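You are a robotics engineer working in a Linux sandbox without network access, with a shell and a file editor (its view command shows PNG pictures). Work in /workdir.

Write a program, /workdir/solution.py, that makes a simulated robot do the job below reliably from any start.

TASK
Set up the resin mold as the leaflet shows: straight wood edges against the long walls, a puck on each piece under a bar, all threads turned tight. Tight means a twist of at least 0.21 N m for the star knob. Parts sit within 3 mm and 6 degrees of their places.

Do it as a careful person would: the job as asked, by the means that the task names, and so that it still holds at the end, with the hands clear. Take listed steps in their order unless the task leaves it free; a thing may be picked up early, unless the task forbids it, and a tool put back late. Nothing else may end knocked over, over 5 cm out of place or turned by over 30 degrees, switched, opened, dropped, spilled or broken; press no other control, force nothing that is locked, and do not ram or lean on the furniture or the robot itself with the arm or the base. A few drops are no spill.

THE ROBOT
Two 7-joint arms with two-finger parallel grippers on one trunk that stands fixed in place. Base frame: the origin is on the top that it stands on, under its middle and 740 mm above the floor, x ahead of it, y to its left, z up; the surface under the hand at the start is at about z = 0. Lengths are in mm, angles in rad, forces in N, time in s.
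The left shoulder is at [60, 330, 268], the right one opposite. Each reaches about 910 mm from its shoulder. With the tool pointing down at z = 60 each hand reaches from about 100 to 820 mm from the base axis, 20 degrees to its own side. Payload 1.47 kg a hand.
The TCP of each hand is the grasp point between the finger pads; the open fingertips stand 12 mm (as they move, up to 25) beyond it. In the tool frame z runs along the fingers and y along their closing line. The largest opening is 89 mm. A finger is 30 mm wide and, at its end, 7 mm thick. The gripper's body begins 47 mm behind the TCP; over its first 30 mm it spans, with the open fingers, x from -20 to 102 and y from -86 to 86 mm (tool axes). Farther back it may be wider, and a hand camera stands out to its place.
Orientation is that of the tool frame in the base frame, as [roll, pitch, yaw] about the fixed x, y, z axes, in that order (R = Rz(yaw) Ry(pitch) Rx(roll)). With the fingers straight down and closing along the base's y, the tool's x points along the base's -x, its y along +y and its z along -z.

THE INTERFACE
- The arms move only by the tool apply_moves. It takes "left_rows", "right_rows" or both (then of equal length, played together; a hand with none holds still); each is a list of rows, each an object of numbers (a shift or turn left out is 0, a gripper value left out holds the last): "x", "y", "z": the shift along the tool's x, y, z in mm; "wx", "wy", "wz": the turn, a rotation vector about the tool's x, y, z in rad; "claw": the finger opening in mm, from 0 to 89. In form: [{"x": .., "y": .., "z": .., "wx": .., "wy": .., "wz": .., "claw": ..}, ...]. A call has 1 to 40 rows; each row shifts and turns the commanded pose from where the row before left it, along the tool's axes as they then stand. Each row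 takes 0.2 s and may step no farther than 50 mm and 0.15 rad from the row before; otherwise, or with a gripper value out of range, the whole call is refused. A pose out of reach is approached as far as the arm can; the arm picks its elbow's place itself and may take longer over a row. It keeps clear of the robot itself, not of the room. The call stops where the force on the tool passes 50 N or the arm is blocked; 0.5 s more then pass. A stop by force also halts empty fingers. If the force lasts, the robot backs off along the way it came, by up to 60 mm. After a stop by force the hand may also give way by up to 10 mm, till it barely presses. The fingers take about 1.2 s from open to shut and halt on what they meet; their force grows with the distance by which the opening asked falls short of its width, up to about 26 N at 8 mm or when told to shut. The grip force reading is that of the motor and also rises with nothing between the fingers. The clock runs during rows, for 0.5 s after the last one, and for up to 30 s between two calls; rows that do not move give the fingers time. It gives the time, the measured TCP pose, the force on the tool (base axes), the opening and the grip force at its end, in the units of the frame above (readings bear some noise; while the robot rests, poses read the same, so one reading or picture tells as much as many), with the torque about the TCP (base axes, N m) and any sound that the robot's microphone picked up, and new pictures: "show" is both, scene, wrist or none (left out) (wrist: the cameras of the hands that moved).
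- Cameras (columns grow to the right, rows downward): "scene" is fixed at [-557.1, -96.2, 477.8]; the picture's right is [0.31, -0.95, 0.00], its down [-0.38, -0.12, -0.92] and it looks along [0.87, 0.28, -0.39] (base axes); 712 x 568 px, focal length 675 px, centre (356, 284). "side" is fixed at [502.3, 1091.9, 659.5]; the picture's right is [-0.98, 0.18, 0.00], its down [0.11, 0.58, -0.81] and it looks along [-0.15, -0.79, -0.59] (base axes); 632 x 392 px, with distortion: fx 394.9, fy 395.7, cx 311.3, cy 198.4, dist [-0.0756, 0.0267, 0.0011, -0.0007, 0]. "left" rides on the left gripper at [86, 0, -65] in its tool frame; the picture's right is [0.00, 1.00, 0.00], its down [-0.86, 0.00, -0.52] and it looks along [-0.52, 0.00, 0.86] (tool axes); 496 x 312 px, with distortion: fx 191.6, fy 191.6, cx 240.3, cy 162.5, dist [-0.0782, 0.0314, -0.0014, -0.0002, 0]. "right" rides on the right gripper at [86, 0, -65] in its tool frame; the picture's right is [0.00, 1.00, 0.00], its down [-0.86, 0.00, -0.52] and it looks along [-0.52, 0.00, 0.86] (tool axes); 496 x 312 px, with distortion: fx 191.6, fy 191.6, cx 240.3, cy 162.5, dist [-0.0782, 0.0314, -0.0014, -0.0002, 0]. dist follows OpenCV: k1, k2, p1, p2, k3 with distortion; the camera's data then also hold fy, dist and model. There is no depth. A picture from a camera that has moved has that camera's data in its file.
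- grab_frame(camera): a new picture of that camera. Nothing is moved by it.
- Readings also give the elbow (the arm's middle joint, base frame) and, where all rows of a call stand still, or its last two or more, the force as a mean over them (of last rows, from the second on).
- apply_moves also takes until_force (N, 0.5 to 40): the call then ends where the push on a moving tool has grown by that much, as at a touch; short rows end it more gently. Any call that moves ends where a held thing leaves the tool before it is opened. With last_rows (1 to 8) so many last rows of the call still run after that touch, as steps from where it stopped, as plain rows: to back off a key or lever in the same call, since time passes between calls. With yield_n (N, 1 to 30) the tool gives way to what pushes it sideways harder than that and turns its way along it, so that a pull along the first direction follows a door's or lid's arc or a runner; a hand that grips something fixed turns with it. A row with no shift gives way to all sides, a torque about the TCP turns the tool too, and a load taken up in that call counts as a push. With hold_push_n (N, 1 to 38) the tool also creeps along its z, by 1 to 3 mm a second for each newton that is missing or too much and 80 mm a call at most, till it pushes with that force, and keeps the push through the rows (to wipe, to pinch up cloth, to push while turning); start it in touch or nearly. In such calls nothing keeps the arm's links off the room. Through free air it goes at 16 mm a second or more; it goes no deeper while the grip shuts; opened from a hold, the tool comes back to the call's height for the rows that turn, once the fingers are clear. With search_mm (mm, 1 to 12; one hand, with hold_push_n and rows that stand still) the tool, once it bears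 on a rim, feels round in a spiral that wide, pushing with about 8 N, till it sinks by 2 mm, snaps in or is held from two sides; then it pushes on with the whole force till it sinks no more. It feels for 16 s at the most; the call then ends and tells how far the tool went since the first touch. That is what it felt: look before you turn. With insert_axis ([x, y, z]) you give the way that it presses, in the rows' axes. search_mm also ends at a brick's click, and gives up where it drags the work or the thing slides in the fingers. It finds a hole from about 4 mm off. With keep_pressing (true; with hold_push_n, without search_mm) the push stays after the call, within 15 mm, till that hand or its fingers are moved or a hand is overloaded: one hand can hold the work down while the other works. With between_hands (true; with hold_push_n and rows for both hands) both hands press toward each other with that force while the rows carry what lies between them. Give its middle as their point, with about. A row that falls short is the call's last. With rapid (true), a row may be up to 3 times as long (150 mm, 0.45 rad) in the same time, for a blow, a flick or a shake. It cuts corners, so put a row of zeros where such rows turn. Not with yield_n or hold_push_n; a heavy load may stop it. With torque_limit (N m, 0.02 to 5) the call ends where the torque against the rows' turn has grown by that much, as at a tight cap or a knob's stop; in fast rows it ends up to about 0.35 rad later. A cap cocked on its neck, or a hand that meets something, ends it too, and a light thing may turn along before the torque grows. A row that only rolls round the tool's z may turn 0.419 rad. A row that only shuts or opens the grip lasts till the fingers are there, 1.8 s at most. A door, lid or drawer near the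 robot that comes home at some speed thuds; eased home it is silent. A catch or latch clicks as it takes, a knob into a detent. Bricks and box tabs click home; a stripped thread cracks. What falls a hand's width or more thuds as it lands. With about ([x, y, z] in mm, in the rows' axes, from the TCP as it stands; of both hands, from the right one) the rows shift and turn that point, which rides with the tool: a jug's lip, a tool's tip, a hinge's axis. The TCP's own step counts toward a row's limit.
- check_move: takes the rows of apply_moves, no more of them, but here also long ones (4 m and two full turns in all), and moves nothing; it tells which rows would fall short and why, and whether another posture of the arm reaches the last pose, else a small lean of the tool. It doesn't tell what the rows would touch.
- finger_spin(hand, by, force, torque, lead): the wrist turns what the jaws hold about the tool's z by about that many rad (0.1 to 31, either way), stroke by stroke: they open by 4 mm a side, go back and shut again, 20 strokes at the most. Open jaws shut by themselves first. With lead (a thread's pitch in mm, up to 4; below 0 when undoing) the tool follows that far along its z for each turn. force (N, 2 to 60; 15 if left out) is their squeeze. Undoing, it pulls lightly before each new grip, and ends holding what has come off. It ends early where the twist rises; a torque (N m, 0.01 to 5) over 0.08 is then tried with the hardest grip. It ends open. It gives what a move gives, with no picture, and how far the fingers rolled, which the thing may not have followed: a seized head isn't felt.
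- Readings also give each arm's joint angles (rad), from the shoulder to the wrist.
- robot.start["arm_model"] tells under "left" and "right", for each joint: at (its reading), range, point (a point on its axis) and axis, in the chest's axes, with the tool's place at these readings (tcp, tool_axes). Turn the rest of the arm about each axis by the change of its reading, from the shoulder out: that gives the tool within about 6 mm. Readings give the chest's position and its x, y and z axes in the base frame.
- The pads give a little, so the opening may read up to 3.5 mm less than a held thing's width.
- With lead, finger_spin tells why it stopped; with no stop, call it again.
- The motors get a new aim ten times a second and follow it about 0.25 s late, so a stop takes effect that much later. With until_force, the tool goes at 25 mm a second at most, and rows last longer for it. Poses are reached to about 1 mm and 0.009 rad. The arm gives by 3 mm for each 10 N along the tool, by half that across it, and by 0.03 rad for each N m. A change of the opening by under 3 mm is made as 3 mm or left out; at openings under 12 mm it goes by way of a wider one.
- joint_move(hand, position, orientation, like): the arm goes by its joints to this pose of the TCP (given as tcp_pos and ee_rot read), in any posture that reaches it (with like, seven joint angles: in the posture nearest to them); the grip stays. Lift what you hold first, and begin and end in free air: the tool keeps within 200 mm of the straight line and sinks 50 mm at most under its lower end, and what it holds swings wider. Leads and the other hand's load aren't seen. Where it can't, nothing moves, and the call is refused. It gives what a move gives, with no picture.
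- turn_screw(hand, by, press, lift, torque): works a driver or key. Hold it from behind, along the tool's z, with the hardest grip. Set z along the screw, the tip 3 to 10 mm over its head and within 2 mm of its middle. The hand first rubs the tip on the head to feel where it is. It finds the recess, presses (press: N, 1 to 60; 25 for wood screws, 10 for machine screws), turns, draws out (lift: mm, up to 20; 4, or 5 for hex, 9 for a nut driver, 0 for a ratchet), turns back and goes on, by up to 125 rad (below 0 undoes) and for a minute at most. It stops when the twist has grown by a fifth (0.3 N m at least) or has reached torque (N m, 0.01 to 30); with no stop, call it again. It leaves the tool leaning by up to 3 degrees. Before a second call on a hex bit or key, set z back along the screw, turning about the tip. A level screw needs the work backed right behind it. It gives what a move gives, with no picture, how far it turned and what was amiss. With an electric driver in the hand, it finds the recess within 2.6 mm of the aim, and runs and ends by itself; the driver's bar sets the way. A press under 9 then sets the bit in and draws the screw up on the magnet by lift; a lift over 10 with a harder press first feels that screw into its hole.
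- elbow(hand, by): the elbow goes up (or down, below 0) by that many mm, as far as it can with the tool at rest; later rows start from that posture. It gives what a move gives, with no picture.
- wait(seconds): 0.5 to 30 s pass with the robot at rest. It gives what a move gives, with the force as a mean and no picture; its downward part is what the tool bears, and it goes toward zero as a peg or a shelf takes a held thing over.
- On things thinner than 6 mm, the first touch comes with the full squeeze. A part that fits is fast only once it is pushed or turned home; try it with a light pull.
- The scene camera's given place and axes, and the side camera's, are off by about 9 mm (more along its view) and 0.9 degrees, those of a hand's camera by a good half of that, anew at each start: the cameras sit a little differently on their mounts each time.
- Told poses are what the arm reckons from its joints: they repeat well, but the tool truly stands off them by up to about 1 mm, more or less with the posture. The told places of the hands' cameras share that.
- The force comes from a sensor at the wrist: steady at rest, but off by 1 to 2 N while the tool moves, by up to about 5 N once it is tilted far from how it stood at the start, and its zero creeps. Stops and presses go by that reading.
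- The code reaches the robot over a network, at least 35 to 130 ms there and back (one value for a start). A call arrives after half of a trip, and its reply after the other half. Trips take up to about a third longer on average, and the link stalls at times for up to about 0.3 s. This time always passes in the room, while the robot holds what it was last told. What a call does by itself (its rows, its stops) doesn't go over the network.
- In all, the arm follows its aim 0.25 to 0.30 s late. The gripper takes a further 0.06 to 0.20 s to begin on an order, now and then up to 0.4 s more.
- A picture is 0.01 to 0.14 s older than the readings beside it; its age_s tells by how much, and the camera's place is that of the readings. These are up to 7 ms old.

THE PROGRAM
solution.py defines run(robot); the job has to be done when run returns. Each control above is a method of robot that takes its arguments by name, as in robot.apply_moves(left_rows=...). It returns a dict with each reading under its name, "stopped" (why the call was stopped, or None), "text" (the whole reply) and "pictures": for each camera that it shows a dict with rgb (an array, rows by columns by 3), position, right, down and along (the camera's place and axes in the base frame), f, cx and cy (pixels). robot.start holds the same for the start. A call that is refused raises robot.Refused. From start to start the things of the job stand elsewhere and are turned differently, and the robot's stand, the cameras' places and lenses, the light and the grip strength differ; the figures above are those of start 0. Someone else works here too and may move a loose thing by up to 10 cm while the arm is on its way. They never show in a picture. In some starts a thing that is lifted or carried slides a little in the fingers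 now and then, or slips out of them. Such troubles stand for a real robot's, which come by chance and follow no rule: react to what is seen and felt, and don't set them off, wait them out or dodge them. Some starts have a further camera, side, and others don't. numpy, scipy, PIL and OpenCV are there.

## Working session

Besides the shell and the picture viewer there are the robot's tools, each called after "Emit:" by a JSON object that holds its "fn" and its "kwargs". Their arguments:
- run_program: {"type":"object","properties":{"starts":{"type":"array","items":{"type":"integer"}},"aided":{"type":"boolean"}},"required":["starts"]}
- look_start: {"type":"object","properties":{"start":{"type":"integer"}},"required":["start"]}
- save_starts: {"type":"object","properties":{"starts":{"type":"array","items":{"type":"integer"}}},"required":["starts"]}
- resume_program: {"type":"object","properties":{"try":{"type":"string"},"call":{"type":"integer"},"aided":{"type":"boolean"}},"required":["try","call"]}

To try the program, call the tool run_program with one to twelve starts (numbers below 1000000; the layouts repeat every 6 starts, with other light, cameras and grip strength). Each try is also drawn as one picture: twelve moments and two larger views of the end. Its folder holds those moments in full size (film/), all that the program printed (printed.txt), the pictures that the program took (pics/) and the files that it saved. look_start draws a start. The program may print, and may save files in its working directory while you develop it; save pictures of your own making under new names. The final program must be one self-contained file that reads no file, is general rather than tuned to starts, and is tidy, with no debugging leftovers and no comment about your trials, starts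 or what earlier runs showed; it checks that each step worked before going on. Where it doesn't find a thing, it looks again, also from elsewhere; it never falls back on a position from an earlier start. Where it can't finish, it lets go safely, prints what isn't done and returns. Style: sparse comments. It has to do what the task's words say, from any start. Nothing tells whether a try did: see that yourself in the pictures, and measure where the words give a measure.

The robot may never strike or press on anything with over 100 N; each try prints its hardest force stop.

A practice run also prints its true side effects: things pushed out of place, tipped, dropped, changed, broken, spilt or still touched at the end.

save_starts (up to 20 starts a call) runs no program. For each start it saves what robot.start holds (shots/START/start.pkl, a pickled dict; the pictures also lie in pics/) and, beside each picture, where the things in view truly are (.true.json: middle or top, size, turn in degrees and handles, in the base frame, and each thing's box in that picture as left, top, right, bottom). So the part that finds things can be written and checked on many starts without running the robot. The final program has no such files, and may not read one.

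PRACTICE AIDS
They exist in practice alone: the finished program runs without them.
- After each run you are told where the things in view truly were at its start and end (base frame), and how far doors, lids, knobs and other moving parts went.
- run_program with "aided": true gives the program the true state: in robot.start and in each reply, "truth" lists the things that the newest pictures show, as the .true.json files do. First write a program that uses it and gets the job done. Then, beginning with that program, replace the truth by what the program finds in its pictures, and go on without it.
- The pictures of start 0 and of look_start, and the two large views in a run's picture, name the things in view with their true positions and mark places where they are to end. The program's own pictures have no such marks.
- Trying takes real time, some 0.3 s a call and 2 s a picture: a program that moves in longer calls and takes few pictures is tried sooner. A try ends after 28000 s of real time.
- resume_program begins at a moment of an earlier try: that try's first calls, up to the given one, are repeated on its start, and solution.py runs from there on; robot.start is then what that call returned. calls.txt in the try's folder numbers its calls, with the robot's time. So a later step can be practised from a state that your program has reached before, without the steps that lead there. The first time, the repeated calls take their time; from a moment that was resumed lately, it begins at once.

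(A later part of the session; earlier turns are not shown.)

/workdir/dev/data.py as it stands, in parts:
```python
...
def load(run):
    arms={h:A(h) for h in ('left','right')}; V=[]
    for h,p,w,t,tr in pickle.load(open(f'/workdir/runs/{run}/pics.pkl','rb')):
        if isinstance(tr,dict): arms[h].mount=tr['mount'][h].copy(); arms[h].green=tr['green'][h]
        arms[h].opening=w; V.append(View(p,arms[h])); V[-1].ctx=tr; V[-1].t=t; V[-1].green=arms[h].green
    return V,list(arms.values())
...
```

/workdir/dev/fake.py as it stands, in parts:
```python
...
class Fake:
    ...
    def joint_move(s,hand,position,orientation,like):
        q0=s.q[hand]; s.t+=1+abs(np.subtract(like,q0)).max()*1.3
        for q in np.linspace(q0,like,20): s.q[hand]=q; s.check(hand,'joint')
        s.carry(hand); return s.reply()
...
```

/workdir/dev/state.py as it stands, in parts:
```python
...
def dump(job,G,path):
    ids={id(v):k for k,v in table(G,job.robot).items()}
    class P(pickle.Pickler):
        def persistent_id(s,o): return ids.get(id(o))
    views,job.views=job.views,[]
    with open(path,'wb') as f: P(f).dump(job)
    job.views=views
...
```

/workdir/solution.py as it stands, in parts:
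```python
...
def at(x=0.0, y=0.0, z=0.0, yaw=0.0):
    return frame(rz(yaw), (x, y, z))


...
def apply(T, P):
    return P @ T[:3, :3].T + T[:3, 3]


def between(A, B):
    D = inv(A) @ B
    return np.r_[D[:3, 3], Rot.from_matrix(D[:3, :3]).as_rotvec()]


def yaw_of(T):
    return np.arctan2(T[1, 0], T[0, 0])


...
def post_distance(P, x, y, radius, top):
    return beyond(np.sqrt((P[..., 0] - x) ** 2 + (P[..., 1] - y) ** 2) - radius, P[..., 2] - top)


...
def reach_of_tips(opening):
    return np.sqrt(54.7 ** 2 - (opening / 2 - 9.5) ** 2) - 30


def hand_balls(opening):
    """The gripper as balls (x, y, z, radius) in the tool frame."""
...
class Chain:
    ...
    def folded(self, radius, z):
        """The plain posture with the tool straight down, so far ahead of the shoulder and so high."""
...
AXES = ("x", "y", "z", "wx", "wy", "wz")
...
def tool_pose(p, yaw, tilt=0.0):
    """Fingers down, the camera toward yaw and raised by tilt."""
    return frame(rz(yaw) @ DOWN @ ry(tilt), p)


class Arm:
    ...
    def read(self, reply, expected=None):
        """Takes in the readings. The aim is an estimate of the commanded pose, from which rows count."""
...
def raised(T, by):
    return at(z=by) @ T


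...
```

```bash
cd /workdir; grep -n "" runs/021_start56/log.txt | sed -n '/maple piece .*slot/,$p' | head -50 | cut -c1-200; cat tools/pics.py; grep -c leant runs/021_*/trace.txt
```

```text
95:c190 p54 maple piece right [186 60] -> [340 165] slot 0.50 2.40 3.00 [1.09 0.22 0.15 2.42 -0.07 0.51 -2.65] [1.04 0.51 -0.06 1.92 0.04 0.71 0.22]
96:c202 p57 held [0.1 -1.4 -0.1|1 -1 -3] 71 [0.2 -1.6 -0.1|2 -8 1] 82
97:c202 p57 base [-1.2 2.9 -0.0|-0 -0 3] 164 [0.41 0.31]
98:c202 p57 off [-2.6 -2.1 0.0|-3 -3 0]
99:c204 p58 held [-0.0 -0.3 -0.1|0 -0 2] 67 [-0.1 -0.4 -0.2|1 -3 7] 69
100:c204 p58 base [-0.5 0.6 0.2|-0 -0 -0] 132 [0.4 0.3]
101:c204 p58 off [0.1 0.3 0.0|6 6 8]
102:c206 p58 left 0.49
103:c212 p58 push False [-0.5 -2.0 -0.3|7 9 -2]
104:c215 p59 base [0.0 -0.1 0.4|-0 -0 -2] 254 [0.47 0.3]
105:c215 p59 free z [-0.5 -0.5 0.4|-0 -0 7]
106:c215 p59 left at [-1.2 -0.1 0.0|0 0 8] 96 [1 1 0]
107:c215 p59 @
108:c215 p59 maple piece left [82 -70] -> [160 70] spot 5.00 3.00 3.60 [0.83 0.08 0.33 2.7 1.57 0.64 -2.6] [0.32 0.08 0.25 2.69 0.81 0.96 -2.72]
109:c229 p62 held [0.5 -0.2 0.1|0 -0 -0] 32 [0.9 -0.6 -0.0|1 0 -1] 37
110:c229 p62 off [0.3 -0.6 0.2|-1 0 -1]
111:c231 p62 left 2.47
112:c232 p62 left 2.17
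113:c235 p63 free z [1.0 -1.8 1.2|0 3 -108]
114:c235 p63 left at [1.3 -1.8 0.0|0 0 -107] 121 [1 1 0]
115:c235 p63 @
116:c235 p63 maple piece left [158 71] -> [426 239] slot 0.50 2.80 2.40 [1.04 -0.2 0.13 2.93 0.07 0.41 1.52] [0.25 0.16 0.07 2.47 -0.02 0.51 -2.06]
117:c244 p65 trouble the maple piece slipped out
118:c250 p67 mold 1.62 [46, 45] [0.4 -1.2 0.0|0 0 2]
119:c256 p70 @
120:c256 p70 maple piece left [156 62] -> [425 240] slot 0.50 2.30 2.60 [1.1 -0.15 0.08 2.89 0.03 0.41 -1.93] [0.34 0.16 -0.01 2.48 0 0.51 1.06]
121:c266 p73 held [-0.5 0.1 0.2|0 -0 1] 86 [-0.1 0.1 0.9|0 -5 3] 89
122:c266 p73 base [0.1 0.2 0.3|0 -0 2] 226 [0.19 0.35]
123:c266 p73 off [-0.5 -0.4 0.0|-2 0 6]
124:c268 p74 held [0.1 -0.1 0.1|0 -0 1] 80 [0.5 -0.0 0.7|0 -5 3] 80
125:c268 p74 base [-0.3 0.1 0.7|-0 -0 -1] 226 [0.16 0.31]
126:c268 p74 off [0.8 0.8 -0.0|-1 0 -4]
127:c270 p74 left 0.67
128:c275 p74 trouble a finger met something beside the maple piece
129:c281 p76 mold 1.59 [49, 48] [0.1 2.4 0.0|0 0 -1]
130:c346 p105 @
131:c346 p105 trouble no hand can take a maple piece
132:c351 p107 mold 1.57 [49, 49] [-0.1 -1.8 0.0|0 0 -1]
133:c413 p137 @
134:c413 p137 trouble no hand can take a maple piece
135:c419 p139 mold 1.60 [46, 47] [0.3 -0.7 0.0|0 0 1]
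136:c480 p169 @
137:c480 p169 trouble no hand can take a maple piece
import sys,pickle,cv2,numpy as np
# pics.py run cols scale idx... -> view/a.png
run,cols,sc=sys.argv[1],int(sys.argv[2]),float(sys.argv[3])
import glob
P=pickle.load(open(glob.glob(f'/workdir/runs/{run}*/pics.pkl')[0],'rb'))
idx=[]
for a in sys.argv[4:]: idx+=list(range(len(P))[slice(*[int(x) if x else None for x in a.split(':')])]) if ':' in a else [int(a)%len(P)]
ims=[]
for i in idx:
    im=cv2.resize(np.uint8(P[i][1]['rgb']),None,fx=sc,fy=sc,interpolation=cv2.INTER_CUBIC if sc>1 else cv2.INTER_AREA); cv2.putText(im,f'{i} {P[i][0]} t{P[i][3]:.0f}',(4,14),0,.45,(255,255,0),1); ims.append(im)
ims+=[0*ims[0]]*(-len(ims)%cols)
cv2.imwrite('/workdir/view/a.png',np.vstack([np.hstack(ims[i:i+cols]) for i in range(0,len(ims),cols)])[...,::-1])
runs/021_start54/trace.txt:0
runs/021_start55/trace.txt:0
runs/021_start56/trace.txt:0
runs/021_start57/trace.txt:0
runs/021_start58/trace.txt:0
runs/021_start59/trace.txt:0
```

```bash
cd /workdir; sed -n '223,231p' runs/021_start55/trace.txt | cut -c1-330; echo; sed -n '269,277p' runs/021_start56/trace.txt | cut -c1-330; python tools/pics.py 021_start55 2 1.5 63 64 65 66; cp view/a.png view/b.png; python tools/pics.py 021_start56 2 1.5 73 74 75 76
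```

```text
223 t=456.1 apply_moves right {'right_rows': 7, 'until_force': 6} real=2.4 p=[344.1, 82.3, 93.9] F=[-0.2, 0.1, -0.6] T=[-0.04, -0.01, 0.0] w=41.2 g=27.7 q=[-0.06, 0.6, 1.13, 2.05, -0.68, 0.94, -2.42]
224 t=461.1 apply_moves right {'right_rows': 23, 'until_force': 5} real=7.5 p=[343.9, 82.7, 50.0] F=[0.1, -0.2, 0.7] T=[-0.02, -0.04, -0.02] w=41.2 g=27.1 q=[0.01, 0.67, 1.02, 2.06, -0.78, 0.86, -2.36] STOP stopped in row 23 (right hand): the force on the tool changed by as much as was asked; the commanded pose now lies on the r
225 t=462.3 apply_moves right {'right_rows': 2} real=1.9 p=[343.9, 82.7, 49.9] F=[0.1, 0.0, 0.1] T=[-0.02, 0.02, 0.0] w=45.2 g=0.0 q=[0.01, 0.67, 1.02, 2.06, -0.78, 0.86, -2.36]
226 t=463.9 apply_moves right {'right_rows': 5} real=1.8 p=[343.9, 81.6, 116.2] F=[0.1, 0.2, 0.0] T=[-0.05, 0.03, -0.01] w=45.2 g=0.1 q=[-0.1, 0.56, 1.18, 2.04, -0.64, 0.97, -2.45]
227 t=465.7 apply_moves right {'right_rows': 2} real=1.2 p=[343.6, 81.8, 115.9] F=[0.0, 0.3, 0.2] T=[-0.06, 0.02, 0.0] w=88.7 g=0.1 q=[-0.1, 0.56, 1.18, 2.04, -0.64, 0.97, -2.45]
228 t=466.5 apply_moves right {'right_rows': 1} real=0.6 p=[362.1, 71.4, 105.2] F=[-0.1, 0.3, -0.2] T=[-0.06, 0.01, 0.0] w=88.7 g=0.1 q=[-0.12, 0.58, 1.15, 2.04, -0.66, 0.95, -2.48]
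229 t=470.8 apply_moves right {'right_rows': 17, 'until_force': 6} real=4.4 p=[362.0, 71.6, 43.0] F=[0.0, -0.3, 0.3] T=[0.01, 0.04, 0.01] w=88.7 g=0.0 q=[-0.01, 0.68, 1.0, 2.07, -0.8, 0.83, -2.4] STOP stopped in row 17 (right hand): the force on the tool changed by as much as was asked; the commanded pose now lies on the row's l
230 t=471.8 apply_moves right {'right_rows': 2} real=1.2 p=[362.3, 70.7, 43.0] F=[0.3, 0.1, -0.1] T=[-0.04, 0.06, 0.0] w=88.7 g=0.0 q=[-0.02, 0.68, 1.0, 2.07, -0.8, 0.83, -2.4]
231 t=474.2 apply_moves right {'right_rows': 9} real=1.7 p=[362.6, 71.5, 151.3] F=[0.3, 0.3, -0.2] T=[-0.07, 0.05, -0.01] w=88.7 g=0.2 q=[-0.2, 0.5, 1.25, 2.01, -0.57, 1.03, -2.53]

269 t=565.1 apply_moves left {'left_rows': 7, 'until_force': 6} real=2.3 p=[413.5, 228.6, 93.2] F=[0.1, -0.3, -0.9] T=[0.04, 0.03, 0.0] w=41.0 g=27.4 q=[0.27, -0.1, 0.01, 2.59, 0.0, 0.65, 1.02]
270 t=569.9 apply_moves left {'left_rows': 23, 'until_force': 5} real=7.4 p=[413.7, 228.7, 50.2] F=[-0.1, -0.5, -0.2] T=[0.08, -0.03, 0.01] w=41.0 g=27.2 q=[0.27, 0.02, 0.01, 2.62, 0.0, 0.5, 1.02] STOP stopped in row 21 (left hand): the force on the tool changed by as much as was asked; the commanded pose now lies on the row's l
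271 t=571.1 apply_moves left {'left_rows': 2} real=1.5 p=[413.7, 228.7, 50.2] F=[-0.1, -0.6, -0.2] T=[0.09, -0.01, 0.0] w=45.4 g=0.0 q=[0.27, 0.02, 0.01, 2.62, 0.0, 0.5, 1.02]
272 t=572.8 apply_moves left {'left_rows': 5} real=1.2 p=[412.3, 228.9, 116.3] F=[0.2, -0.3, -0.4] T=[0.06, 0.04, -0.01] w=45.4 g=0.0 q=[0.26, -0.17, 0.02, 2.57, 0.01, 0.73, 1.02]
273 t=574.6 apply_moves left {'left_rows': 2} real=1.2 p=[412.4, 228.9, 116.0] F=[0.2, -0.3, -0.4] T=[0.05, 0.04, -0.01] w=88.9 g=0.1 q=[0.26, -0.16, 0.02, 2.57, 0.01, 0.73, 1.02]
274 t=575.4 apply_moves left {'left_rows': 1} real=0.6 p=[431.9, 216.8, 105.2] F=[0.1, -0.4, -0.6] T=[0.06, 0.02, 0.0] w=88.9 g=0.2 q=[0.27, -0.07, 0.03, 2.51, 0.0, 0.7, 1.04]
275 t=579.7 apply_moves left {'left_rows': 17, 'until_force': 6} real=3.7 p=[432.3, 216.9, 43.5] F=[-0.2, -0.4, -0.1] T=[0.07, -0.02, 0.0] w=88.9 g=0.0 q=[0.27, 0.1, 0.03, 2.54, -0.01, 0.5, 1.04] STOP stopped in row 17 (left hand): the force on the tool changed by as much as was asked; the commanded pose now lies on the row's li
276 t=580.7 apply_moves left {'left_rows': 2} real=2.3 p=[432.0, 217.4, 43.9] F=[0.9, -2.0, 0.4] T=[0.12, 0.01, 0.02] w=88.9 g=0.0 q=[0.27, 0.1, 0.03, 2.54, -0.01, 0.5, 1.04]
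277 t=583.3 apply_moves left {'left_rows': 10} real=2.5 p=[432.0, 216.8, 150.6] F=[-0.4, -0.7, -0.6] T=[0.1, -0.04, -0.01] w=88.9 g=0.1 q=[0.26, -0.16, 0.03, 2.45, 0.01, 0.85, 1.03]
```

View /workdir/view/b.png

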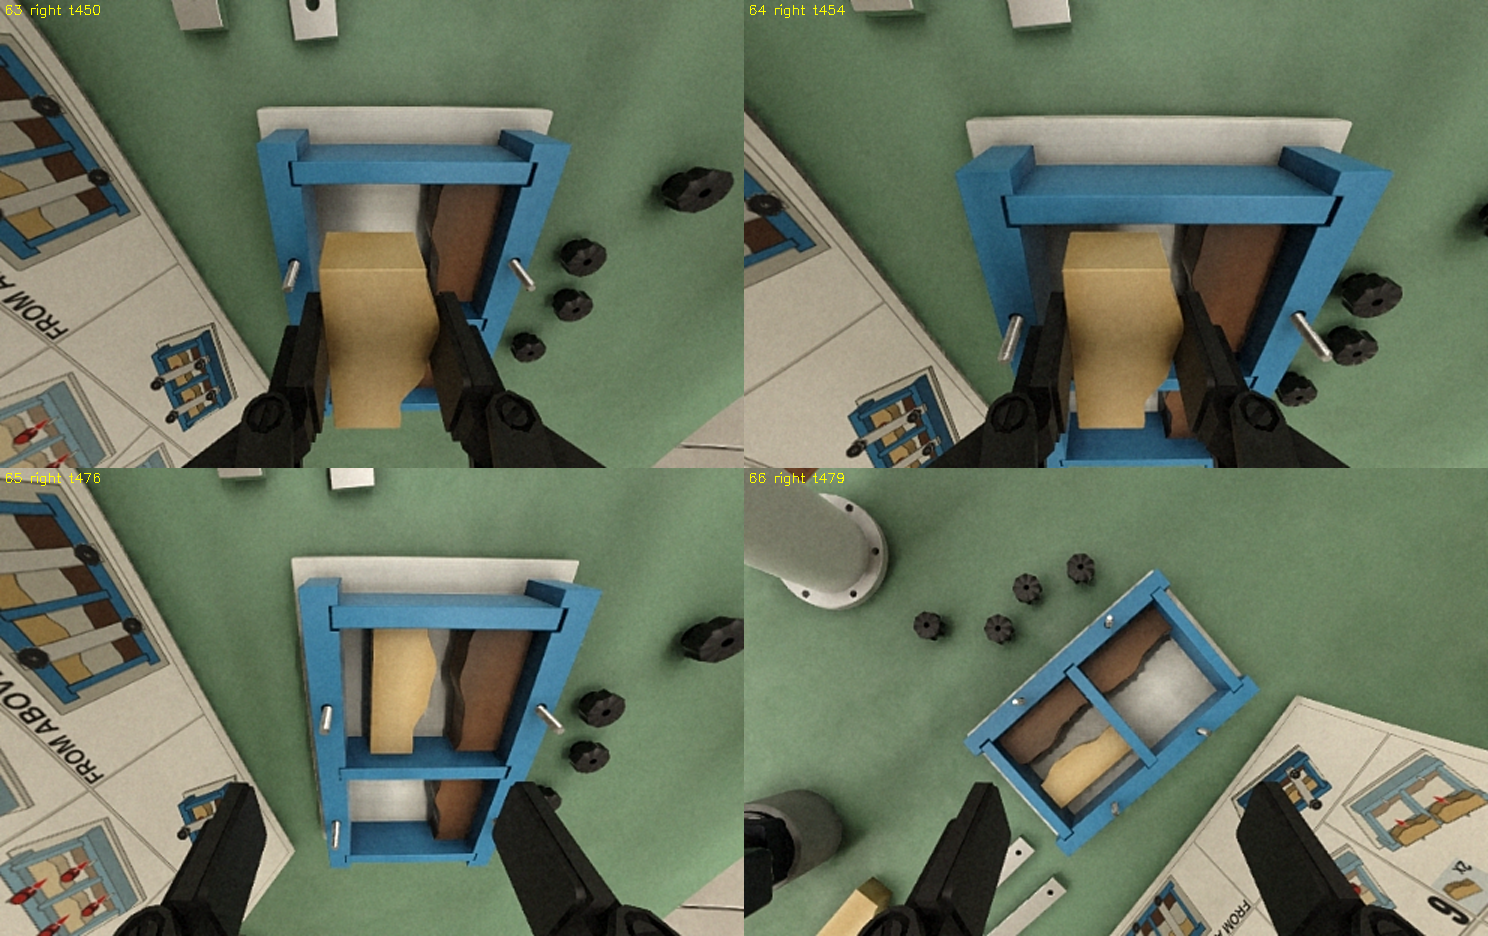

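```bash
cd /workdir; for s in 54 55 56 57 58 59; do grep -E "push |finger met" runs/021_start$s/log.txt | while read c p rest; do n=${c#c}; if echo "$rest" | grep -q push; then m=$((n-1)); else m=$n; fi; echo "$s $(sed -n "${m}p" runs/021_start$s/trace.txt | sed -E 's/.*p=(.*) w=.*/\1/') | $(sed -n "${n}p" runs/021_start$s/trace.txt | sed -E 's/.*F=(.*) T=.*/\1/') $rest"; done; done
```

```text
54 [314.8, 176.1, 40.8] F=[0.8, -0.4, -0.7] T=[0.05, 0.11, 0.02] | [3.1, -2.2, -0.5] push False [0.1 -1.8 -0.4|5 0 1]
55 [393.0, 205.8, 40.7] F=[0.5, -0.5, -0.3] T=[0.09, 0.09, 0.0] | [2.6, -2.9, -1.1] push False [0.2 1.4 -0.8|-0 -2 -1]
55 [306.5, 129.5, 39.9] F=[0.1, 0.0, -0.1] T=[-0.02, 0.03, 0.0] | [1.5, -2.3, 0.6] push False [-1.0 0.8 0.0|-1 -2 -0]
55 [362.0, 71.6, 43.0] F=[0.0, -0.3, 0.3] T=[0.01, 0.04, 0.01] | [0.0, -0.3, 0.3] trouble a finger met something beside the maple piece
55 [445.8, 143.1, 40.0] F=[0.5, -0.9, 0.6] T=[0.11, 0.04, 0.0] | [-1.0, 1.2, -0.2] push False [-0.2 -1.2 0.4|4 -2 -5]
56 [295.8, 200.4, 40.6] F=[0.2, 0.0, -0.2] T=[-0.01, 0.02, 0.0] | [0.3, -0.3, -0.1] push False [0.2 0.1 -0.0|-2 4 1]
56 [375.3, 278.6, 40.9] F=[0.0, -0.4, -0.1] T=[0.04, -0.02, 0.0] | [0.5, -1.1, 0.1] push True [-0.7 -3.8 -0.0|-1 2 1]
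56 [350.9, 141.3, 40.4] F=[-0.4, -0.1, -0.2] T=[0.01, -0.06, 0.01] | [-1.6, 3.2, -0.7] push False [-0.5 -2.0 -0.3|7 9 -2]
56 [432.3, 216.9, 43.5] F=[-0.2, -0.4, -0.1] T=[0.07, -0.02, 0.0] | [-0.2, -0.4, -0.1] trouble a finger met something beside the maple piece
57 [378.8, -156.6, 40.8] F=[-0.4, -0.5, 0.1] T=[0.07, -0.06, -0.01] | [1.5, 1.0, -0.1] push False [-0.5 -0.9 -0.9|-4 5 4]
57 [463.0, -228.6, 41.4] F=[-0.6, -0.5, 0.0] T=[0.09, -0.11, -0.01] | [1.6, 1.9, -0.7] push False [0.5 -1.3 -0.8|-1 2 -3]
57 [431.3, -94.9, 41.4] F=[1.0, 1.1, 1.3] T=[-0.02, -0.02, 0.01] | [-2.2, -1.6, 0.4] push False [-0.2 -0.8 0.5|4 2 -4]
57 [516.7, -167.2, 43.0] F=[-1.3, -0.1, 5.1] T=[-0.19, 0.15, -0.05] | [-2.1, -2.3, 0.9] push False [0.1 -0.9 1.8|2 0 4]
58 [299.0, 176.3, 41.0] F=[-0.2, 0.1, 0.3] T=[0.04, -0.01, -0.01] | [0.6, -0.3, 0.2] push False [-0.1 0.8 0.0|-0 2 0]
58 [375.2, 256.9, 40.0] F=[0.5, -0.2, 0.0] T=[0.02, 0.07, -0.01] | [1.1, -1.2, 0.2] push False [0.1 1.1 -0.6|-6 -2 -2]
58 [433.5, 200.5, 41.2] F=[1.1, -2.1, 0.7] T=[0.06, 0.08, 0.05] | [-1.3, 1.3, 0.2] push False [-0.8 -0.9 -0.0|1 -2 4]
58 [355.7, 120.2, 40.4] F=[0.0, 0.1, 0.1] T=[-0.02, 0.01, -0.02] | [-2.1, 1.8, 0.5] push False [0.0 -0.8 -0.1|6 -2 -1]
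59 [380.8, 223.0, 40.2] F=[0.1, -0.1, 0.0] T=[0.03, 0.01, 0.01] | [2.0, -1.7, -1.3] push False [-0.1 1.2 -0.3|-4 1 -3]
59 [302.7, 139.2, 43.7] F=[-0.1, 0.7, -0.2] T=[-0.07, -0.03, -0.02] | [2.4, -0.6, -0.7] push False [0.6 1.5 -0.5|-3 2 -2]
59 [364.4, 85.6, 42.6] F=[-0.2, 0.3, 4.5] T=[0.19, 0.24, 0.02] | [-0.4, 1.3, -0.3] push False [0.4 -0.6 1.4|0 -4 4]
59 [438.6, 165.9, 43.3] F=[0.1, 0.9, -0.6] T=[-0.08, -0.03, -0.03] | [-0.8, 3.0, 0.1] push False [-0.5 -0.7 0.9|2 0 6]
```

```bash
cd /workdir; sed -n '/^c2[2-9][0-9] /,/^c37[0-9] /p' runs/021_start59/log.txt | grep -vE " (held|base|off) " | cut -c1-200; sed -n '234,238p;296,302p;334,340p' runs/021_start59/trace.txt | cut -c1-300
```

```text
c221 p63 free z [-0.5 -0.5 0.6|-0 -0 1]
c221 p63 left at [-1.0 -0.4 0.0|0 0 0] 99 [1 0.99 0]
c221 p63 @
c221 p63 maple piece left [77 -119] -> [432 190] slot 1.00 2.90 2.00 [0.2 0.53 1.13 2.49 -0.91 0.36 -0.01] [0.58 0.2 -0.09 2.42 -0.5 0.5 1.75]
c234 p66 left 0.52
c237 p67 free z [-0.3 0.3 0.5|0 4 3]
c237 p67 left at [-0.5 0.4 0.0|0 0 3] 121 [1 1 0]
c237 p67 trouble joint_move was refused: it found no way there; nothing moved
c244 p69 mold 1.62 [48, 48] [0.3 1.8 0.0|0 0 3]
c246 p70 @
c246 p70 maple piece left [78 -118] -> [433 189] slot 1.00 3.00 2.30 [0.15 0.59 1.17 2.48 -1.01 0.4 0.05] [0.56 0.21 -0.07 2.41 -0.5 0.51 1.76]
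c263 p74 left -0.24
c269 p74 push False [-0.5 -0.7 0.9|2 0 6]
c272 p75 free z [-1.3 -0.2 0.0|0 4 -5]
c272 p75 left at [-1.7 -0.1 0.0|0 0 -6] 118 [1 0.99 0]
c272 p75 @
c272 p75 puck left [161 -155] -> [447 176] slot 0.00 1.60 2.70 [1.35 0.41 0.01 2.14 -0.01 0.59 1.9] [0.61 0.11 -0.23 2.44 0.04 0.6 -0.4]
c288 p79 left -0.37
c291 p80 free z [-0.6 0.1 -0.8|-0 -2 -0]
c291 p80 left at [-0.7 0.8 0.0|0 0 0] 20 [1 1 0]
c291 p80 @
c291 p80 puck left [205 -283] -> [372 94] slot 1.00 2.10 2.50 [1.37 0.64 -0.02 1.83 -0.16 0.43 0.45] [0.65 -0.08 0 2.77 0.13 0.19 -0.21]
c301 p82 trouble the puck was not gripped
c308 p84 mold 1.59 [45, 46] [0.7 -0.7 0.0|0 0 -0]
c310 p85 @
c310 p85 puck left [263 -261] -> [388 230] slot 2.10 1.80 3.00 [1.4 0.61 -0.12 1.9 -0.89 0.39 1.59] [1.58 0.7 -1.25 2.18 0.43 1.27 2.39]
c326 p89 left -0.26
c329 p90 free z [0.4 -1.0 -0.8|0 2 -0]
c329 p90 left at [0.5 -1.0 0.0|0 0 0] 18 [1 1 0]
c329 p90 @
c329 p90 puck left [205 -282] -> [371 94] slot 1.00 2.20 2.90 [1.37 0.64 -0.02 1.84 -0.16 0.43 0.45] [0.77 -0.08 -0.12 2.77 0.09 0.19 -0.18]
c339 p92 trouble the puck was not gripped
c346 p94 mold 1.63 [46, 47] [0.2 2.9 0.0|0 0 1]
c348 p95 @
c348 p95 puck left [206 -282] -> [373 92] slot 1.00 3.70 2.70 [1.28 0.63 0.05 1.84 0.09 0.41 -0.33] [0.76 -0.07 -0.11 2.76 0.09 0.19 -0.18]
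c364 p99 left -0.98
c367 p100 free z [-0.4 1.1 -1.8|0 -1 0]
c367 p100 left at [-0.5 2.0 0.0|0 0 0] 24 [1 1 0]
c367 p100 @
c367 p100 puck left [96 -211] -> [313 148] slot 1.00 4.00 3.30 [1.48 0.43 0.03 2.18 -0.41 0.32 0.84] [-0.91 -0.7 1.55 2.5 0.73 1.12 2.45]
c386 p104 left 0.42
c389 p105 free z [0.6 -0.6 -0.8|-0 4 0]
c389 p105 left at [0.7 -1.1 0.0|0 0 0] 14 [1 1 0]
c389 p105 @
c389 p105 clamp bar left [241 -68] -> [417 204] slot 0.00 1.70 1.70 [0.65 0.31 0.48 2.36 -0.28 0.52 2.27] [0.35 -0.04 -0.01 2.56 -0 0.62 -0.41]
c405 p109 left -0.05
c408 p110 free z [0.4 -0.2 -0.1|0 3 -3]
c408 p110 left at [0.3 -0.2 0.0|0 0 -3] 206 [1 0.95 0]
c408 p110 @
c408 p110 clamp bar left [348 -84] -> [342 121] slot 0.00 1.70 1.60 [0.89 0.43 0.07 2.11 -0.05 0.6 -1.44] [0.6 -0.12 0.04 2.66 0.01 0.61 -0.12]
c423 p114 left 0.26
c426 p115 free z [0.8 0.2 -0.2|0 5 -4]
c426 p115 left at [0.8 0.2 0.0|0 0 -4] 195 [1 0.91 0]
c426 p115 @
c426 p115 star knob left [345 343] -> [468 157] slot 0.00 2.30 1.50 [-0 -0.15 -0.05 2.91 -0.02 0.38 -0.03] [0.63 0.12 -0.23 2.32 0.04 0.71 0.15]
c441 p119 left 6.24
c442 p119 left 6.14
c446 p120 left 6.71
c447 p120 left 6.81
c451 p121 left 6.47
c452 p121 left 6.47
c456 p122 left -0.55
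c458 p122 stroke [468.6 157.6 100.3] 1.72 29.60 [-1 0.1 0]
c460 p122 stroke [467.9 157.8 101.3] 1.74 29.60 [-1.8 -0.6 -0.3]
c462 p122 stroke [467.8 157.5 100.4] 1.74 29.60 [-2.6 0.6 0.7]
c464 p122 stroke [467.8 157.8 99.77] 1.73 29.60 [-3 0.5 0.7]
c466 p122 stroke [467.9 157.5 98.97] 1.74 29.60 [-3.7 0.8 2.8]
c468 p122 stroke [468 157.9 97.47] 1.74 29.60 [-1.9 1 0.4]
c470 p122 stroke [467.8 157.6 96.77] 1.74 29.90 [-2.6 0.7 0.4]
c472 p122 stroke [467.9 158 96.67] 1.74 30.40 [-3.5 1.8 1.4]
c474 p122 stroke [468.1 157.9 95.57] 1.73 29.90 [-2.4 0.7 0.3]
c476 p122 spin [469.1 159.2 94.27] the twist at the wrist rose to the torque asked for 0.26
c478 p123 free z [-0.4 -0.7 0.7|0 -4 0]
c478 p123 left at [-0.1 -1.1 0.0|0 0 0] 28 [1 0.98 0]
c478 p123 @
c478 p123 star knob left [320 288] -> [393 76] slot 0.00 2.90 1.50 [-0.51 -0.29 0.82 2.96 0.52 0.44 -0.19] [1.01 0.05 -0.36 2.41 0.03 0.69 -0.11]
c493 p127 left 5.86
c494 p127 left -0.54
c496 p127 stroke [392.8 75.86 100.5] 2.25 31.70 [-1.3 0.2 -0.9]
c498 p127 stroke [392.9 75.56 100.7] 2.27 32.00 [-0.7 0.4 2.3]
c500 p127 stroke [392.7 75.66 98.82] 2.27 32.00 [1.5 0.1 -0.8]
c502 p127 stroke [392.7 75.86 98.02] 2.27 32.00 [1.2 -0.4 -0.2]
c504 p127 stroke [392.7 75.86 98.02] 2.27 32.00 [-0.4 0.8 2.3]
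c506 p127 stroke [392.9 75.66 96.52] 2.28 32.00 [0.7 -0.2 0]
c508 p127 stroke [392.7 75.26 95.72] 2.28 32.00 [2.1 0 -0.4]
c510 p127 stroke [392.7 75.36 94.72] 2.28 32.00 [2 -0.3 -0.7]
c512 p127 spin [392 76.16 93.52] the twist at the wrist rose to the torque asked for 0.63
c514 p128 free z [-0.4 -0.1 0.1|-0 -4 -0]
c514 p128 left at [-0.5 -0.2 0.0|0 0 0] 29 [1 1 0]
c514 p128 @
c514 p128 star knob right [174 196] -> [292 168] slot 0.00 1.90 1.80 [1.12 0.53 0.25 1.96 -0.2 0.68 -2.18] [1.14 0.42 -0.01 1.89 0.01 0.84 -1.27]
c529 p132 left 5.31
c530 p132 left -0.99
c532 p132 stroke [291.2 167.4 100.1] -1.62 30.70 [-0.5 -2.4 1.2]
c534 p132 stroke [291.2 167.2 99.62] -1.61 30.70 [-0.5 -2.4 1.3]
c536 p132 stroke [291.4 167.2 98.52] -1.62 30.40 [-0.2 -2.2 0.9]
c538 p132 stroke [291.2 167.6 98.42] -1.61 29.90 [-0.7 -2.3 1.2]
c540 p132 stroke [290.7 167.7 97.22] -1.61 29.90 [-0.4 -1.3 0.7]
c542 p132 stroke [291.3 167.3 96.72] -1.61 29.60 [-0.5 -2.3 1]
c544 p132 stroke [291.6 167.4 96.52] -1.60 29.60 [-0.1 -2.3 1.3]
c546 p132 stroke [291.5 167.2 95.42] -1.59 29.60 [-0.3 -2.2 1.2]
c548 p132 stroke [291.1 167.8 95.22] -1.58 29.60 [-0.5 -2.3 1.2]
c550 p132 spin [293.3 166.7 94.02] the twist at the wrist rose to the torque asked for 0.17
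c552 p133 free z [-0.4 -0.2 0.5|-0 -5 -0]
c552 p133 left at [-0.2 -0.6 0.0|0 0 0] 28 [1 1 0]
c552 p133 @
c552 p133 star knob right [266 250] -> [368 250] slot 0.00 2.00 2.60 [1.15 0.73 0.09 1.58 -0.08 0.83 1.28] [1.13 0.78 -0.06 1.29 0.05 1.07 1.27]
c568 p137 left -0.37
c570 p137 stroke [370.2 250.2 100.8] -1.98 29.60 [1.9 4.2 0.3]
c572 p137 stroke [369.2 249.6 99.96] -1.60 29.60 [0.1 3.2 0.3]
c574 p137 stroke [369.6 249.6 100.3] -1.60 29.60 [0.5 1.9 0.9]
c576 p137 stroke [370.3 249.2 99.06] -1.60 29.60 [0.8 2.7 0.3]
c578 p137 stroke [369.7 249.5 98.86] -1.59 29.60 [0.7 1.7 0.8]
c580 p137 stroke [369.6 249.5 97.66] -1.59 29.60 [0.3 3 0.1]
c582 p137 stroke [369.8 249.6 96.86] -1.59 29.60 [0.8 2.5 0]
c584 p137 stroke [370.1 249.4 96.56] -1.59 29.60 [0.7 1.9 0.2]
c586 p137 stroke [369 249.9 95.86] -1.59 29.60 [-1.5 2.4 0.5]
c588 p137 stroke [369.4 249.4 95.36] -1.59 29.60 [0.8 3.3 0.1]
c590 p137 spin [368.6 249.1 94.66] the twist at the wrist rose to the torque asked for 0.16
c592 p138 free z [-0.1 -0.1 0.4|-0 -1 0]
c592 p138 left at [0.2 0.2 0.0|0 0 0] 26 [1 0.97 0]
234 t=493.6 apply_moves left {'left_rows': 7, 'until_force': 5} real=1.5 p=[85.5, -104.2, 38.0] F=[0.0, -1.2, 0.2] T=[0.17, 0.03, -0.01] w=41.1 g=27.3 q=[0.19, 0.54, 1.14, 2.49, -0.92, 0.36, -0.01] STOP stopped in row 4 (left hand): the force on the tool changed by as much as was asked; the commande
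235 t=494.8 apply_moves left {'left_rows': 2} real=1.0 p=[85.5, -104.2, 37.9] F=[0.3, -1.1, 0.1] T=[0.16, 0.05, -0.03] w=45.5 g=0.0 q=[0.19, 0.54, 1.14, 2.49, -0.92, 0.36, -0.01]
236 t=496.8 apply_moves left {'left_rows': 7} real=1.3 p=[84.8, -104.5, 143.0] F=[0.3, -1.2, -0.7] T=[0.16, 0.06, -0.04] w=45.5 g=0.0 q=[-0.29, 0.57, 1.75, 2.47, -0.67, 0.67, -0.15]
237 t=497.6 apply_moves left {'left_rows': 1, 'show': 'wrist'} real=0.8 p=[84.7, -104.5, 143.1] F=[0.2, -1.0, -0.6] T=[0.12, 0.05, -0.03] w=45.5 g=0.0 q=[-0.29, 0.57, 1.75, 2.47, -0.67, 0.67, -0.15]
238 t=499.0 apply_moves left {'left_rows': 2} real=0.9 p=[84.7, -104.5, 143.0] F=[0.2, -1.1, -0.6] T=[0.15, 0.04, -0.04] w=50.4 g=0.0 q=[-0.29, 0.57, 1.75, 2.47, -0.67, 0.67, -0.15]
296 t=610.1 apply_moves left {'left_rows': 1, 'show': 'wrist'} real=1.0 p=[202.5, -277.3, 136.2] F=[0.3, -0.5, -0.3] T=[0.08, 0.0, 0.01] w=88.4 g=0.1 q=[1.31, 0.45, 0.06, 1.8, -0.17, 0.65, 0.43]
297 t=611.9 apply_moves left {'left_rows': 2} real=1.1 p=[202.5, -277.4, 136.2] F=[0.5, -0.7, -0.3] T=[0.1, 0.03, 0.0] w=35.9 g=0.0 q=[1.31, 0.45, 0.06, 1.8, -0.17, 0.65, 0.43]
298 t=613.3 apply_moves left {'left_rows': 4} real=0.9 p=[201.2, -276.8, 67.6] F=[0.7, -0.8, 0.2] T=[0.12, 0.08, 0.0] w=35.9 g=0.1 q=[1.35, 0.56, 0.01, 1.84, -0.18, 0.5, 0.45]
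299 t=614.1 apply_moves left {'left_rows': 1, 'show': 'wrist'} real=0.8 p=[201.2, -276.5, 67.6] F=[0.7, -0.9, 0.0] T=[0.13, 0.08, 0.0] w=35.9 g=0.0 q=[1.35, 0.56, 0.01, 1.84, -0.18, 0.5, 0.45]
300 t=616.3 apply_moves left {'left_rows': 10, 'until_force': 6} real=1.6 p=[202.4, -277.4, 44.1] F=[0.6, -1.0, -0.5] T=[0.13, 0.06, 0.0] w=35.9 g=0.0 q=[1.34, 0.61, 0.01, 1.83, -0.18, 0.46, 0.46]
301 t=617.9 apply_moves left {'left_rows': 2} real=1.2 p=[202.5, -277.4, 44.1] F=[0.6, -0.9, -0.6] T=[0.13, 0.05, 0.0] w=0.0 g=21.8 q=[1.34, 0.61, 0.01, 1.83, -0.18, 0.46, 0.46]
302 t=619.1 apply_moves left {'left_rows': 2} real=0.9 p=[202.5, -277.4, 44.1] F=[0.5, -1.0, -0.5] T=[0.15, 0.03, 0.01] w=3.9 g=0.1 q=[1.34, 0.61, 0.01, 1.83, -0.18, 0.46, 0.46]
334 t=686.5 apply_moves left {'left_rows': 1, 'show': 'wrist'} real=0.9 p=[202.6, -277.0, 136.4] F=[0.7, -0.2, 0.1] T=[0.11, 0.01, -0.02] w=88.9 g=0.0 q=[1.31, 0.45, 0.06, 1.8, -0.17, 0.66, 0.43]
335 t=688.3 apply_moves left {'left_rows': 2} real=1.2 p=[202.0, -277.1, 136.3] F=[0.2, -0.7, -0.2] T=[0.1, 0.01, -0.01] w=36.9 g=0.1 q=[1.31, 0.45, 0.06, 1.8, -0.17, 0.66, 0.43]
336 t=689.7 apply_moves left {'left_rows': 4} real=1.1 p=[203.0, -277.4, 67.1] F=[0.3, -0.7, -0.3] T=[0.09, 0.01, 0.01] w=36.9 g=0.1 q=[1.34, 0.56, 0.01, 1.83, -0.17, 0.5, 0.44]
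337 t=690.5 apply_moves left {'left_rows': 1, 'show': 'wrist'} real=0.8 p=[202.7, -277.4, 67.0] F=[0.3, -0.5, -0.5] T=[0.07, 0.01, 0.0] w=36.9 g=0.0 q=[1.34, 0.56, 0.01, 1.83, -0.17, 0.5, 0.44]
338 t=692.5 apply_moves left {'left_rows': 9, 'until_force': 6} real=1.5 p=[202.9, -277.0, 44.0] F=[0.5, -0.5, -0.1] T=[0.08, 0.05, -0.01] w=36.9 g=0.1 q=[1.35, 0.61, 0.0, 1.83, -0.18, 0.45, 0.45]
339 t=694.1 apply_moves left {'left_rows': 2} real=1.3 p=[202.9, -277.0, 44.0] F=[0.5, -0.6, 0.0] T=[0.09, 0.05, 0.0] w=0.0 g=22.7 q=[1.35, 0.61, 0.0, 1.83, -0.18, 0.45, 0.45]
340 t=695.3 apply_moves left {'left_rows': 2} real=0.9 p=[202.9, -277.0, 44.0] F=[0.2, -0.7, -0.1] T=[0.11, -0.01, 0.01] w=3.9 g=0.0 q=[1.35, 0.61, 0.0, 1.83, -0.18, 0.45, 0.45]
```

```bash
cd /workdir; grep -l -i "check_move" runs/*/solution.py | head; for f in $(grep -l -i "check_move" runs/*/solution.py | head -3); do d=$(dirname $f); echo == $d; head -c 2500 $d/printed.txt; done; python - <<'E'
import pickle
s=pickle.load(open('/workdir/shots/0/start.pkl','rb'))
print(s['arm_model']['left']['range'])
E
```

```text
runs/003_start0/solution.py
runs/006_start0/solution.py
== runs/003_start0
/workdir/runs/003_start0 ['.link', 'solution.py', 'printed.txt', 'pics'] True
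[-0.62  0.63  0.47]
go [ 250. -330.  380.]
right t 2.8 p [ 249.1 -329.8  379.2] rot [3.14, 0.002, -3.141] F [0.2, 0.2, -0.1] T [-0.02, 0.03, 0.01] w 88.7 0.1 q [0.531, -0.997, -0.232, 2.307, -0.199, 1.812, -2.787] stop None real 1.5
go [581.91 151.75 348.85]
left t 6.2 p [581.2 152.7 349. ] rot [3.14, 0.346, 2.348] F [-0.2, -0.1, 0.1] T [0.02, -0.04, 0.0] w 88.7 0.1 q [-0.342, 0.003, 0.609, 1.792, 0.194, 1.052, 2.543] stop None real 1.7
go [611.91 121.75 268.85]
left t 8.3 p [611.7 120.9 269.2] rot [3.14, 0.346, 2.348] F [0.0, 0.2, 0.1] T [0.0, 0.0, -0.02] w 88.7 0.2 q [-0.258, 0.192, 0.618, 1.834, 0.051, 0.84, 2.653] stop None real 1.2
cam in tool [ 86.33  -0.39 -65.14] [-0.52  0.    0.86]
go [542.48  53.28 268.85]
left t 10.6 p [542.7  52.9 268.1] rot [-3.138, 0.342, 2.351] F [-0.2, 0.1, 0.2] T [0.0, -0.02, -0.01] w 88.7 0.1 q [-0.175, 0.051, 0.675, 1.988, 0.098, 0.789, 2.787] stop None real 1.1
cam in tool [ 86.26  -0.77 -65.1 ] [-0.52  0.    0.86]
go [470.02 -18.17 268.85]
left t 11.9 p [469.7 -17.9 269.1] rot [3.141, 0.342, 2.351] F [-0.2, -0.1, 0.0] T [0.03, -0.02, 0.0] w 88.7 0.0 q [-0.075, -0.044, 0.759, 2.072, 0.094, 0.763, 2.983] stop None real 0.7
cam in tool [ 86.39  -0.29 -65.36] [-0.52 -0.    0.86]
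go [400.58 -86.65 268.85]
left t 13.2 p [402.2 -85.8 268.1] rot [3.142, 0.34, 2.353] F [0.1, 0.2, 0.0] T [-0.02, 0.0, -0.01] w 88.7 0.1 q [-0.574, -0.197, 1.405, 2.065, 0.243, 0.778, 3.07] stop None real 0.7
cam in tool [ 86.35  -1.77 -65.44] [-0.52 -0.    0.86]
go [375.37 -58.72 198.03]
left t 15.2 p [374.1 -60.4 198.5] rot [3.14, 0.351, 2.346] F [-0.2, 0.2, 0.0] T [-0.02, -0.03, -0.01] w 88.7 0.0 q [-0.538, -0.401, 1.396, 2.299, 0.618, 0.635, 2.81] stop None real 1.0
cam in tool [ 86.48  -0.46 -65.1 ] [-0.52  0.    0.86]
go [444.81   9.75 198.03]
left t 16.6 p [445.3  10.7 198.3] rot [3.14, 0.344, 2.348] F [0.2, 0.2, 0.2] T [-0.01, 0.02, -0.02] w 88.7 0.1 q [-0.682, -0.276, 1.335, 2.302, 0.536, 0.618, 2.644] stop None real 0.8
cam in tool [ 86.09  -0.81 -65.15] [-0.51  0.    0.86]
go [517.27  81.2  198.03]
left t 17.9 p [517.1  80.8 198.3] rot [3.14, 0.342, 2.346] F [-0.2, 0.2, -0.3] T [-0.03, -0.06, -0.01] w 88.7 0.1 q [-1.183, -0.112, 1.641, 2.227, 0.382, 0.613, 2.539] stop None real 0.8
cam in tool [ 85.99  -0.66 -65.  ] [-0.52  0.    0.86]
go [586.71 149.67 198.03]
left t 19.4 p [586.4 148.6 196.9] rot [-3.138, 0.346, 2.347] F [-0.1, -0.1, -0.1] T [0.02, -0.03, 0.0]== runs/006_start0
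go [400. 500. 350.]
left t 4.7 p [399.6 499.6 350.1] rot [3.142, -0.001, 0.349] F [-0.1, 0.1, 0.0] T [-0.03, -0.02, -0.01] w 88.7 0.0 q [-0.309, -0.337, -0.127, 2.028, -0.042, 1.445, -0.075] stop None real 2.4
go [ 250. -100.  200.]
right t 7.8 p [ 250.5 -100.   200. ] rot [3.141, 0.003, 1.574] F [-0.1, 0.2, 0.0] T [-0.04, -0.01, 0.01] w 88.7 0.0 q [0.607, -0.592, 0.25, 2.639, 0.154, 1.086, -0.831] stop None real 1.6
right t 8.6 p [ 250.4 -100.1  199.8] rot [3.14, 0.003, 1.574] F [-0.2, 0.0, 0.2] T [0.0, -0.03, 0.0] w 88.7 0.0 q [0.607, -0.592, 0.25, 2.641, 0.154, 1.086, -0.829] stop None real 0.6
w89 front yaw0 z30 0.37s right hand would fall short: row 2 (row 2: the arm would meet the robot's body; short by 71.0 mm and 0.0 rad; no clear posture reaches the last pose from here)
w89 side yaw0 z30 0.31s right hand would fall short: row 3 (row 3: the arm would meet the robot's body; short by 119.0 mm and 0.0 rad; no clear posture reaches the last pose from here)
w89 front yaw0 z150 0.37s right hand would fall short: row 2 (row 2: the arm would meet the robot's body; short by 40.0 mm and 0.0 rad; no clear posture reaches the last pose from here; it does with the tool turned by [-0.367, 0.367, 0.0] rad about the base axes)
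w89 side yaw0 z150 0.42s right hand would fall short: row 3 (row 3: the arm would meet the robot's body; short by 86.0 mm and 0.0 rad; no clear posture reaches the last pose from here; it does with the tool turned by [-0.367, 0.367, 0.0] rad about the base axes)
w89 front yaw90 z30 0.30s right hand would fall short: row 2 (row 2: the arm would meet the robot's body; short by 118.0 mm and 0.0 rad; no clear posture reaches the last pose from here)
w89 side yaw90 z30 0.25s right hand would fall short: row 3 (row 3: the arm would meet the robot's body; short by 130.0 mm and 0.0 rad; no clear posture reaches the last pose from here)
w89 front yaw90 z150 0.27s right hand would fall short: row 2 (row 2: the arm would meet the robot's body; short by 76.0 mm and 0.0 rad; no clear posture reaches the last pose from here)
w89 side yaw90 z150 0.29s right hand would fall short: row 3 (row 3: the arm would meet the robot's body; short by 104.0 mm and 0.0 rad; no clear posture reaches the last pose from here)
w89 front yaw180 z30 0.37s right hand would fall short: row 2 (row 2: the arm would meet the robot's body; short by 124.0 mm and 0.0 rad; no clear posture reaches the last pose from here)
w89 side yaw180 z30 0.35s right hand would fall short: row 3 (r[[-3.05433, 3.05433], [-2.02458, 2.05949], [-3.05433, 3.05433], [-0.05236, 3.15905], [-3.05433, 3.05433], [-1.65806, 3.10669], [-3.05433, 3.05433]]
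```

```bash
cd /workdir; cat tools/build.py; cat dev/head.py; cat > dev/x_probe.py <<'E'
def run(robot):
    import pickle
    rng=np.random.default_rng(0)
    arms=[Arm(robot,n) for n in ('left','right')]
    def jm(arm,q):
        T=arm.chain.pose(q)
        arm.read(robot.joint_move(hand=arm.name,position=T[:3,3].tolist(),like=q.tolist(),orientation=Rot.from_matrix(T[:3,:3]).as_euler('xyz').tolist()))
    def row(A,B): return dict(zip(AXES,between(A,B).tolist()))
    data=[]
    L,R=arms
    def posture(arm,turn,r,q7): return arm.chain.folded(r,325)+[turn,0,0,0,0,0,q7]
    jm(R,posture(R,-0.9,230,0))
    for name,turn,r,col,angles in (('own',0.1,330,(60,330),(-1.2,0.6)),('other',1.2,520,(60,-330),(0.1,1.2)),('pole',0.8,380,(0,0),(0.2,1.6))):
        for q7 in (-2,0,2):
            jm(L,posture(L,turn,r,q7))
            yaw0=yaw_of(L.pose)
            for k in range(55):
                a=rng.uniform(*angles); d=np.array([np.cos(a),np.sin(a),0])
                tilt=rng.choice([0,0,0.26,0.52,0.75]); w=rng.choice([36,47,89]); z=rng.choice([8,8,110]); yaw=yaw0+rng.uniform(-1,1)
                balls=hand_balls(w)
                def pose(s): return tool_pose(np.r_[col,z]+d*s,yaw,tilt)@at(z=-reach_of_tips(w))
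                def gap(s): return (post_distance(apply(pose(s),balls[:,:3]),*col,47 if name!='pole' else 18,320 if name!='pole' else 999)-balls[:,3]).min()
                s=330
                while gap(s)>70: s-=2
                rows=[dict(row(L.pose,raised(pose(s),150)),claw=float(w)),row(raised(pose(s),150),pose(s))]+[row(pose(s),pose(s-2.5))]*38
                try: rep=robot.check_move(left_rows=rows)
                except robot.Refused as e: rep=dict(text='REFUSED '+str(e))
                data.append(dict(name=name,q=L.q.copy(),other=R.q.copy(),T0=L.pose.copy(),T=pose(s),d=d,w=w,tilt=tilt,z=z,rep={k:v for k,v in rep.items() if k!='pictures'}))
    pickle.dump(data,open('probe.pkl','wb'))
    print(data[0]['rep'])
E
python tools/build.py dev/x_probe.py; cp solution.py /tmp/probe_sol.py
```

```text
import glob,sys
# build.py [extra files appended]; writes solution.py and dev/sol.py (library without extras)
src=''.join(open(f).read() for f in sorted(glob.glob('/workdir/src/m*.py')))
open('/workdir/dev/sol.py','w').write(src)
open('/workdir/solution.py','w').write(src+''.join('\n\n'+open(f).read() for f in sys.argv[1:]))
print(src.count('\n'),'lines')
def boot(robot,path):
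    import sys; sys.path.insert(0,'/workdir/dev')
    from rec import Rec
    import state
    np.set_printoptions(precision=2,suppress=True,linewidth=200)
    robot=Rec(robot); job=state.load(globals(),robot,'/workdir/runs/'+path)
    for a in job.arms: a.read(robot.start)
    return robot,job
1522 lines
```

Emit:
{"fn": "run_program", "kwargs": {"starts": [0]}}

```text
start 0: the program ran to its end; ended at 84 s after 505 calls; force stops 1, the hardest at 134 N; side effects: none; picture: runs/022_start0/film.png
truly, at the start (base frame, mm): mold base middle [388.0, 201.0, 40.0], turned -129.0 degrees; long wall middle [524.0, 534.0, 20.0], turned -112.0 degrees; long wall middle [573.0, 453.0, 20.0], turned -135.0 degrees; cross wall middle [576.0, 360.0, 20.0], turned -60.0 degrees; cross wall middle [615.0, 318.0, 20.0], turned -57.0 degrees; cross wall middle [772.0, 396.0, 20.0], turned -14.0 degrees; walnut piece middle [139.0, 281.0, 12.0], turned -133.0 degrees; red puck middle [289.0, -127.0, 8.0], turned -123.0 degrees; walnut piece middle [80.0, 147.0, 12.0], turned -121.0 degrees; red puck middle [46.0, -141.0, 8.0], turned -111.0 degrees; maple piece middle [186.0, 60.0, 12.0], turned -142.0 degrees; red puck middle [228.0, -180.0, 8.0], turned -120.0 degrees; maple piece middle [89.0, -43.0, 12.0], turned -138.0 degrees; red puck middle [306.0, -202.0, 8.0], turned -142.0 degrees; clamp bar middle [237.0, -8.0, 5.0], turned -51.0 degrees; clamp bar middle [273.0, -42.0, 5.0], turned -45.0 degrees
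truly, at the end (base frame, mm): mold base middle [388.0, 201.0, 40.0], turned -129.0 degrees; long wall middle [524.0, 534.0, 20.0], turned -112.0 degrees; long wall middle [573.0, 453.0, 20.0], turned -135.0 degrees; cross wall middle [576.0, 360.0, 20.0], turned -60.0 degrees; cross wall middle [615.0, 318.0, 20.0], turned -57.0 degrees; cross wall middle [772.0, 396.0, 20.0], turned -14.0 degrees; walnut piece middle [139.0, 281.0, 12.0], turned -133.0 degrees; red puck middle [289.0, -127.0, 8.0], turned -123.0 degrees; walnut piece middle [80.0, 147.0, 12.0], turned -121.0 degrees; red puck middle [46.0, -141.0, 8.0], turned -111.0 degrees; maple piece middle [186.0, 60.0, 12.0], turned -142.0 degrees; red puck middle [228.0, -180.0, 8.0], turned -120.0 degrees; maple piece middle [89.0, -43.0, 12.0], turned -138.0 degrees; red puck middle [306.0, -202.0, 8.0], turned -142.0 degrees; clamp bar middle [237.0, -8.0, 5.0], turned -51.0 degrees; clamp bar middle [273.0, -42.0, 5.0], turned -45.0 degrees
{'stopped': None, 'text': "left hand would fall short: row 25, 26, 27, 28, 29, 30, 31, 32, 33, 34, 35, 36, 37, 38, 39, 40 (row 25: the arm would meet the robot's body; short by 5.0 mm and 0.0 rad; no clear posture reaches the last pose from here; it does with the tool turned by [-0.384, 0.349, 0.087] rad about the base axes)", 'left hand would fall short': "row 25, 26, 27, 28, 29, 30, 31, 32, 33, 34, 35, 36, 37, 38, 39, 40 (row 25: the arm would meet the robot's body; short by 5.0 mm and 0.0 rad; no clear posture reaches the last pose from here; it does with the tool turned by [-0.384, 0.349, 0.087] rad about the base axes)"}
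```

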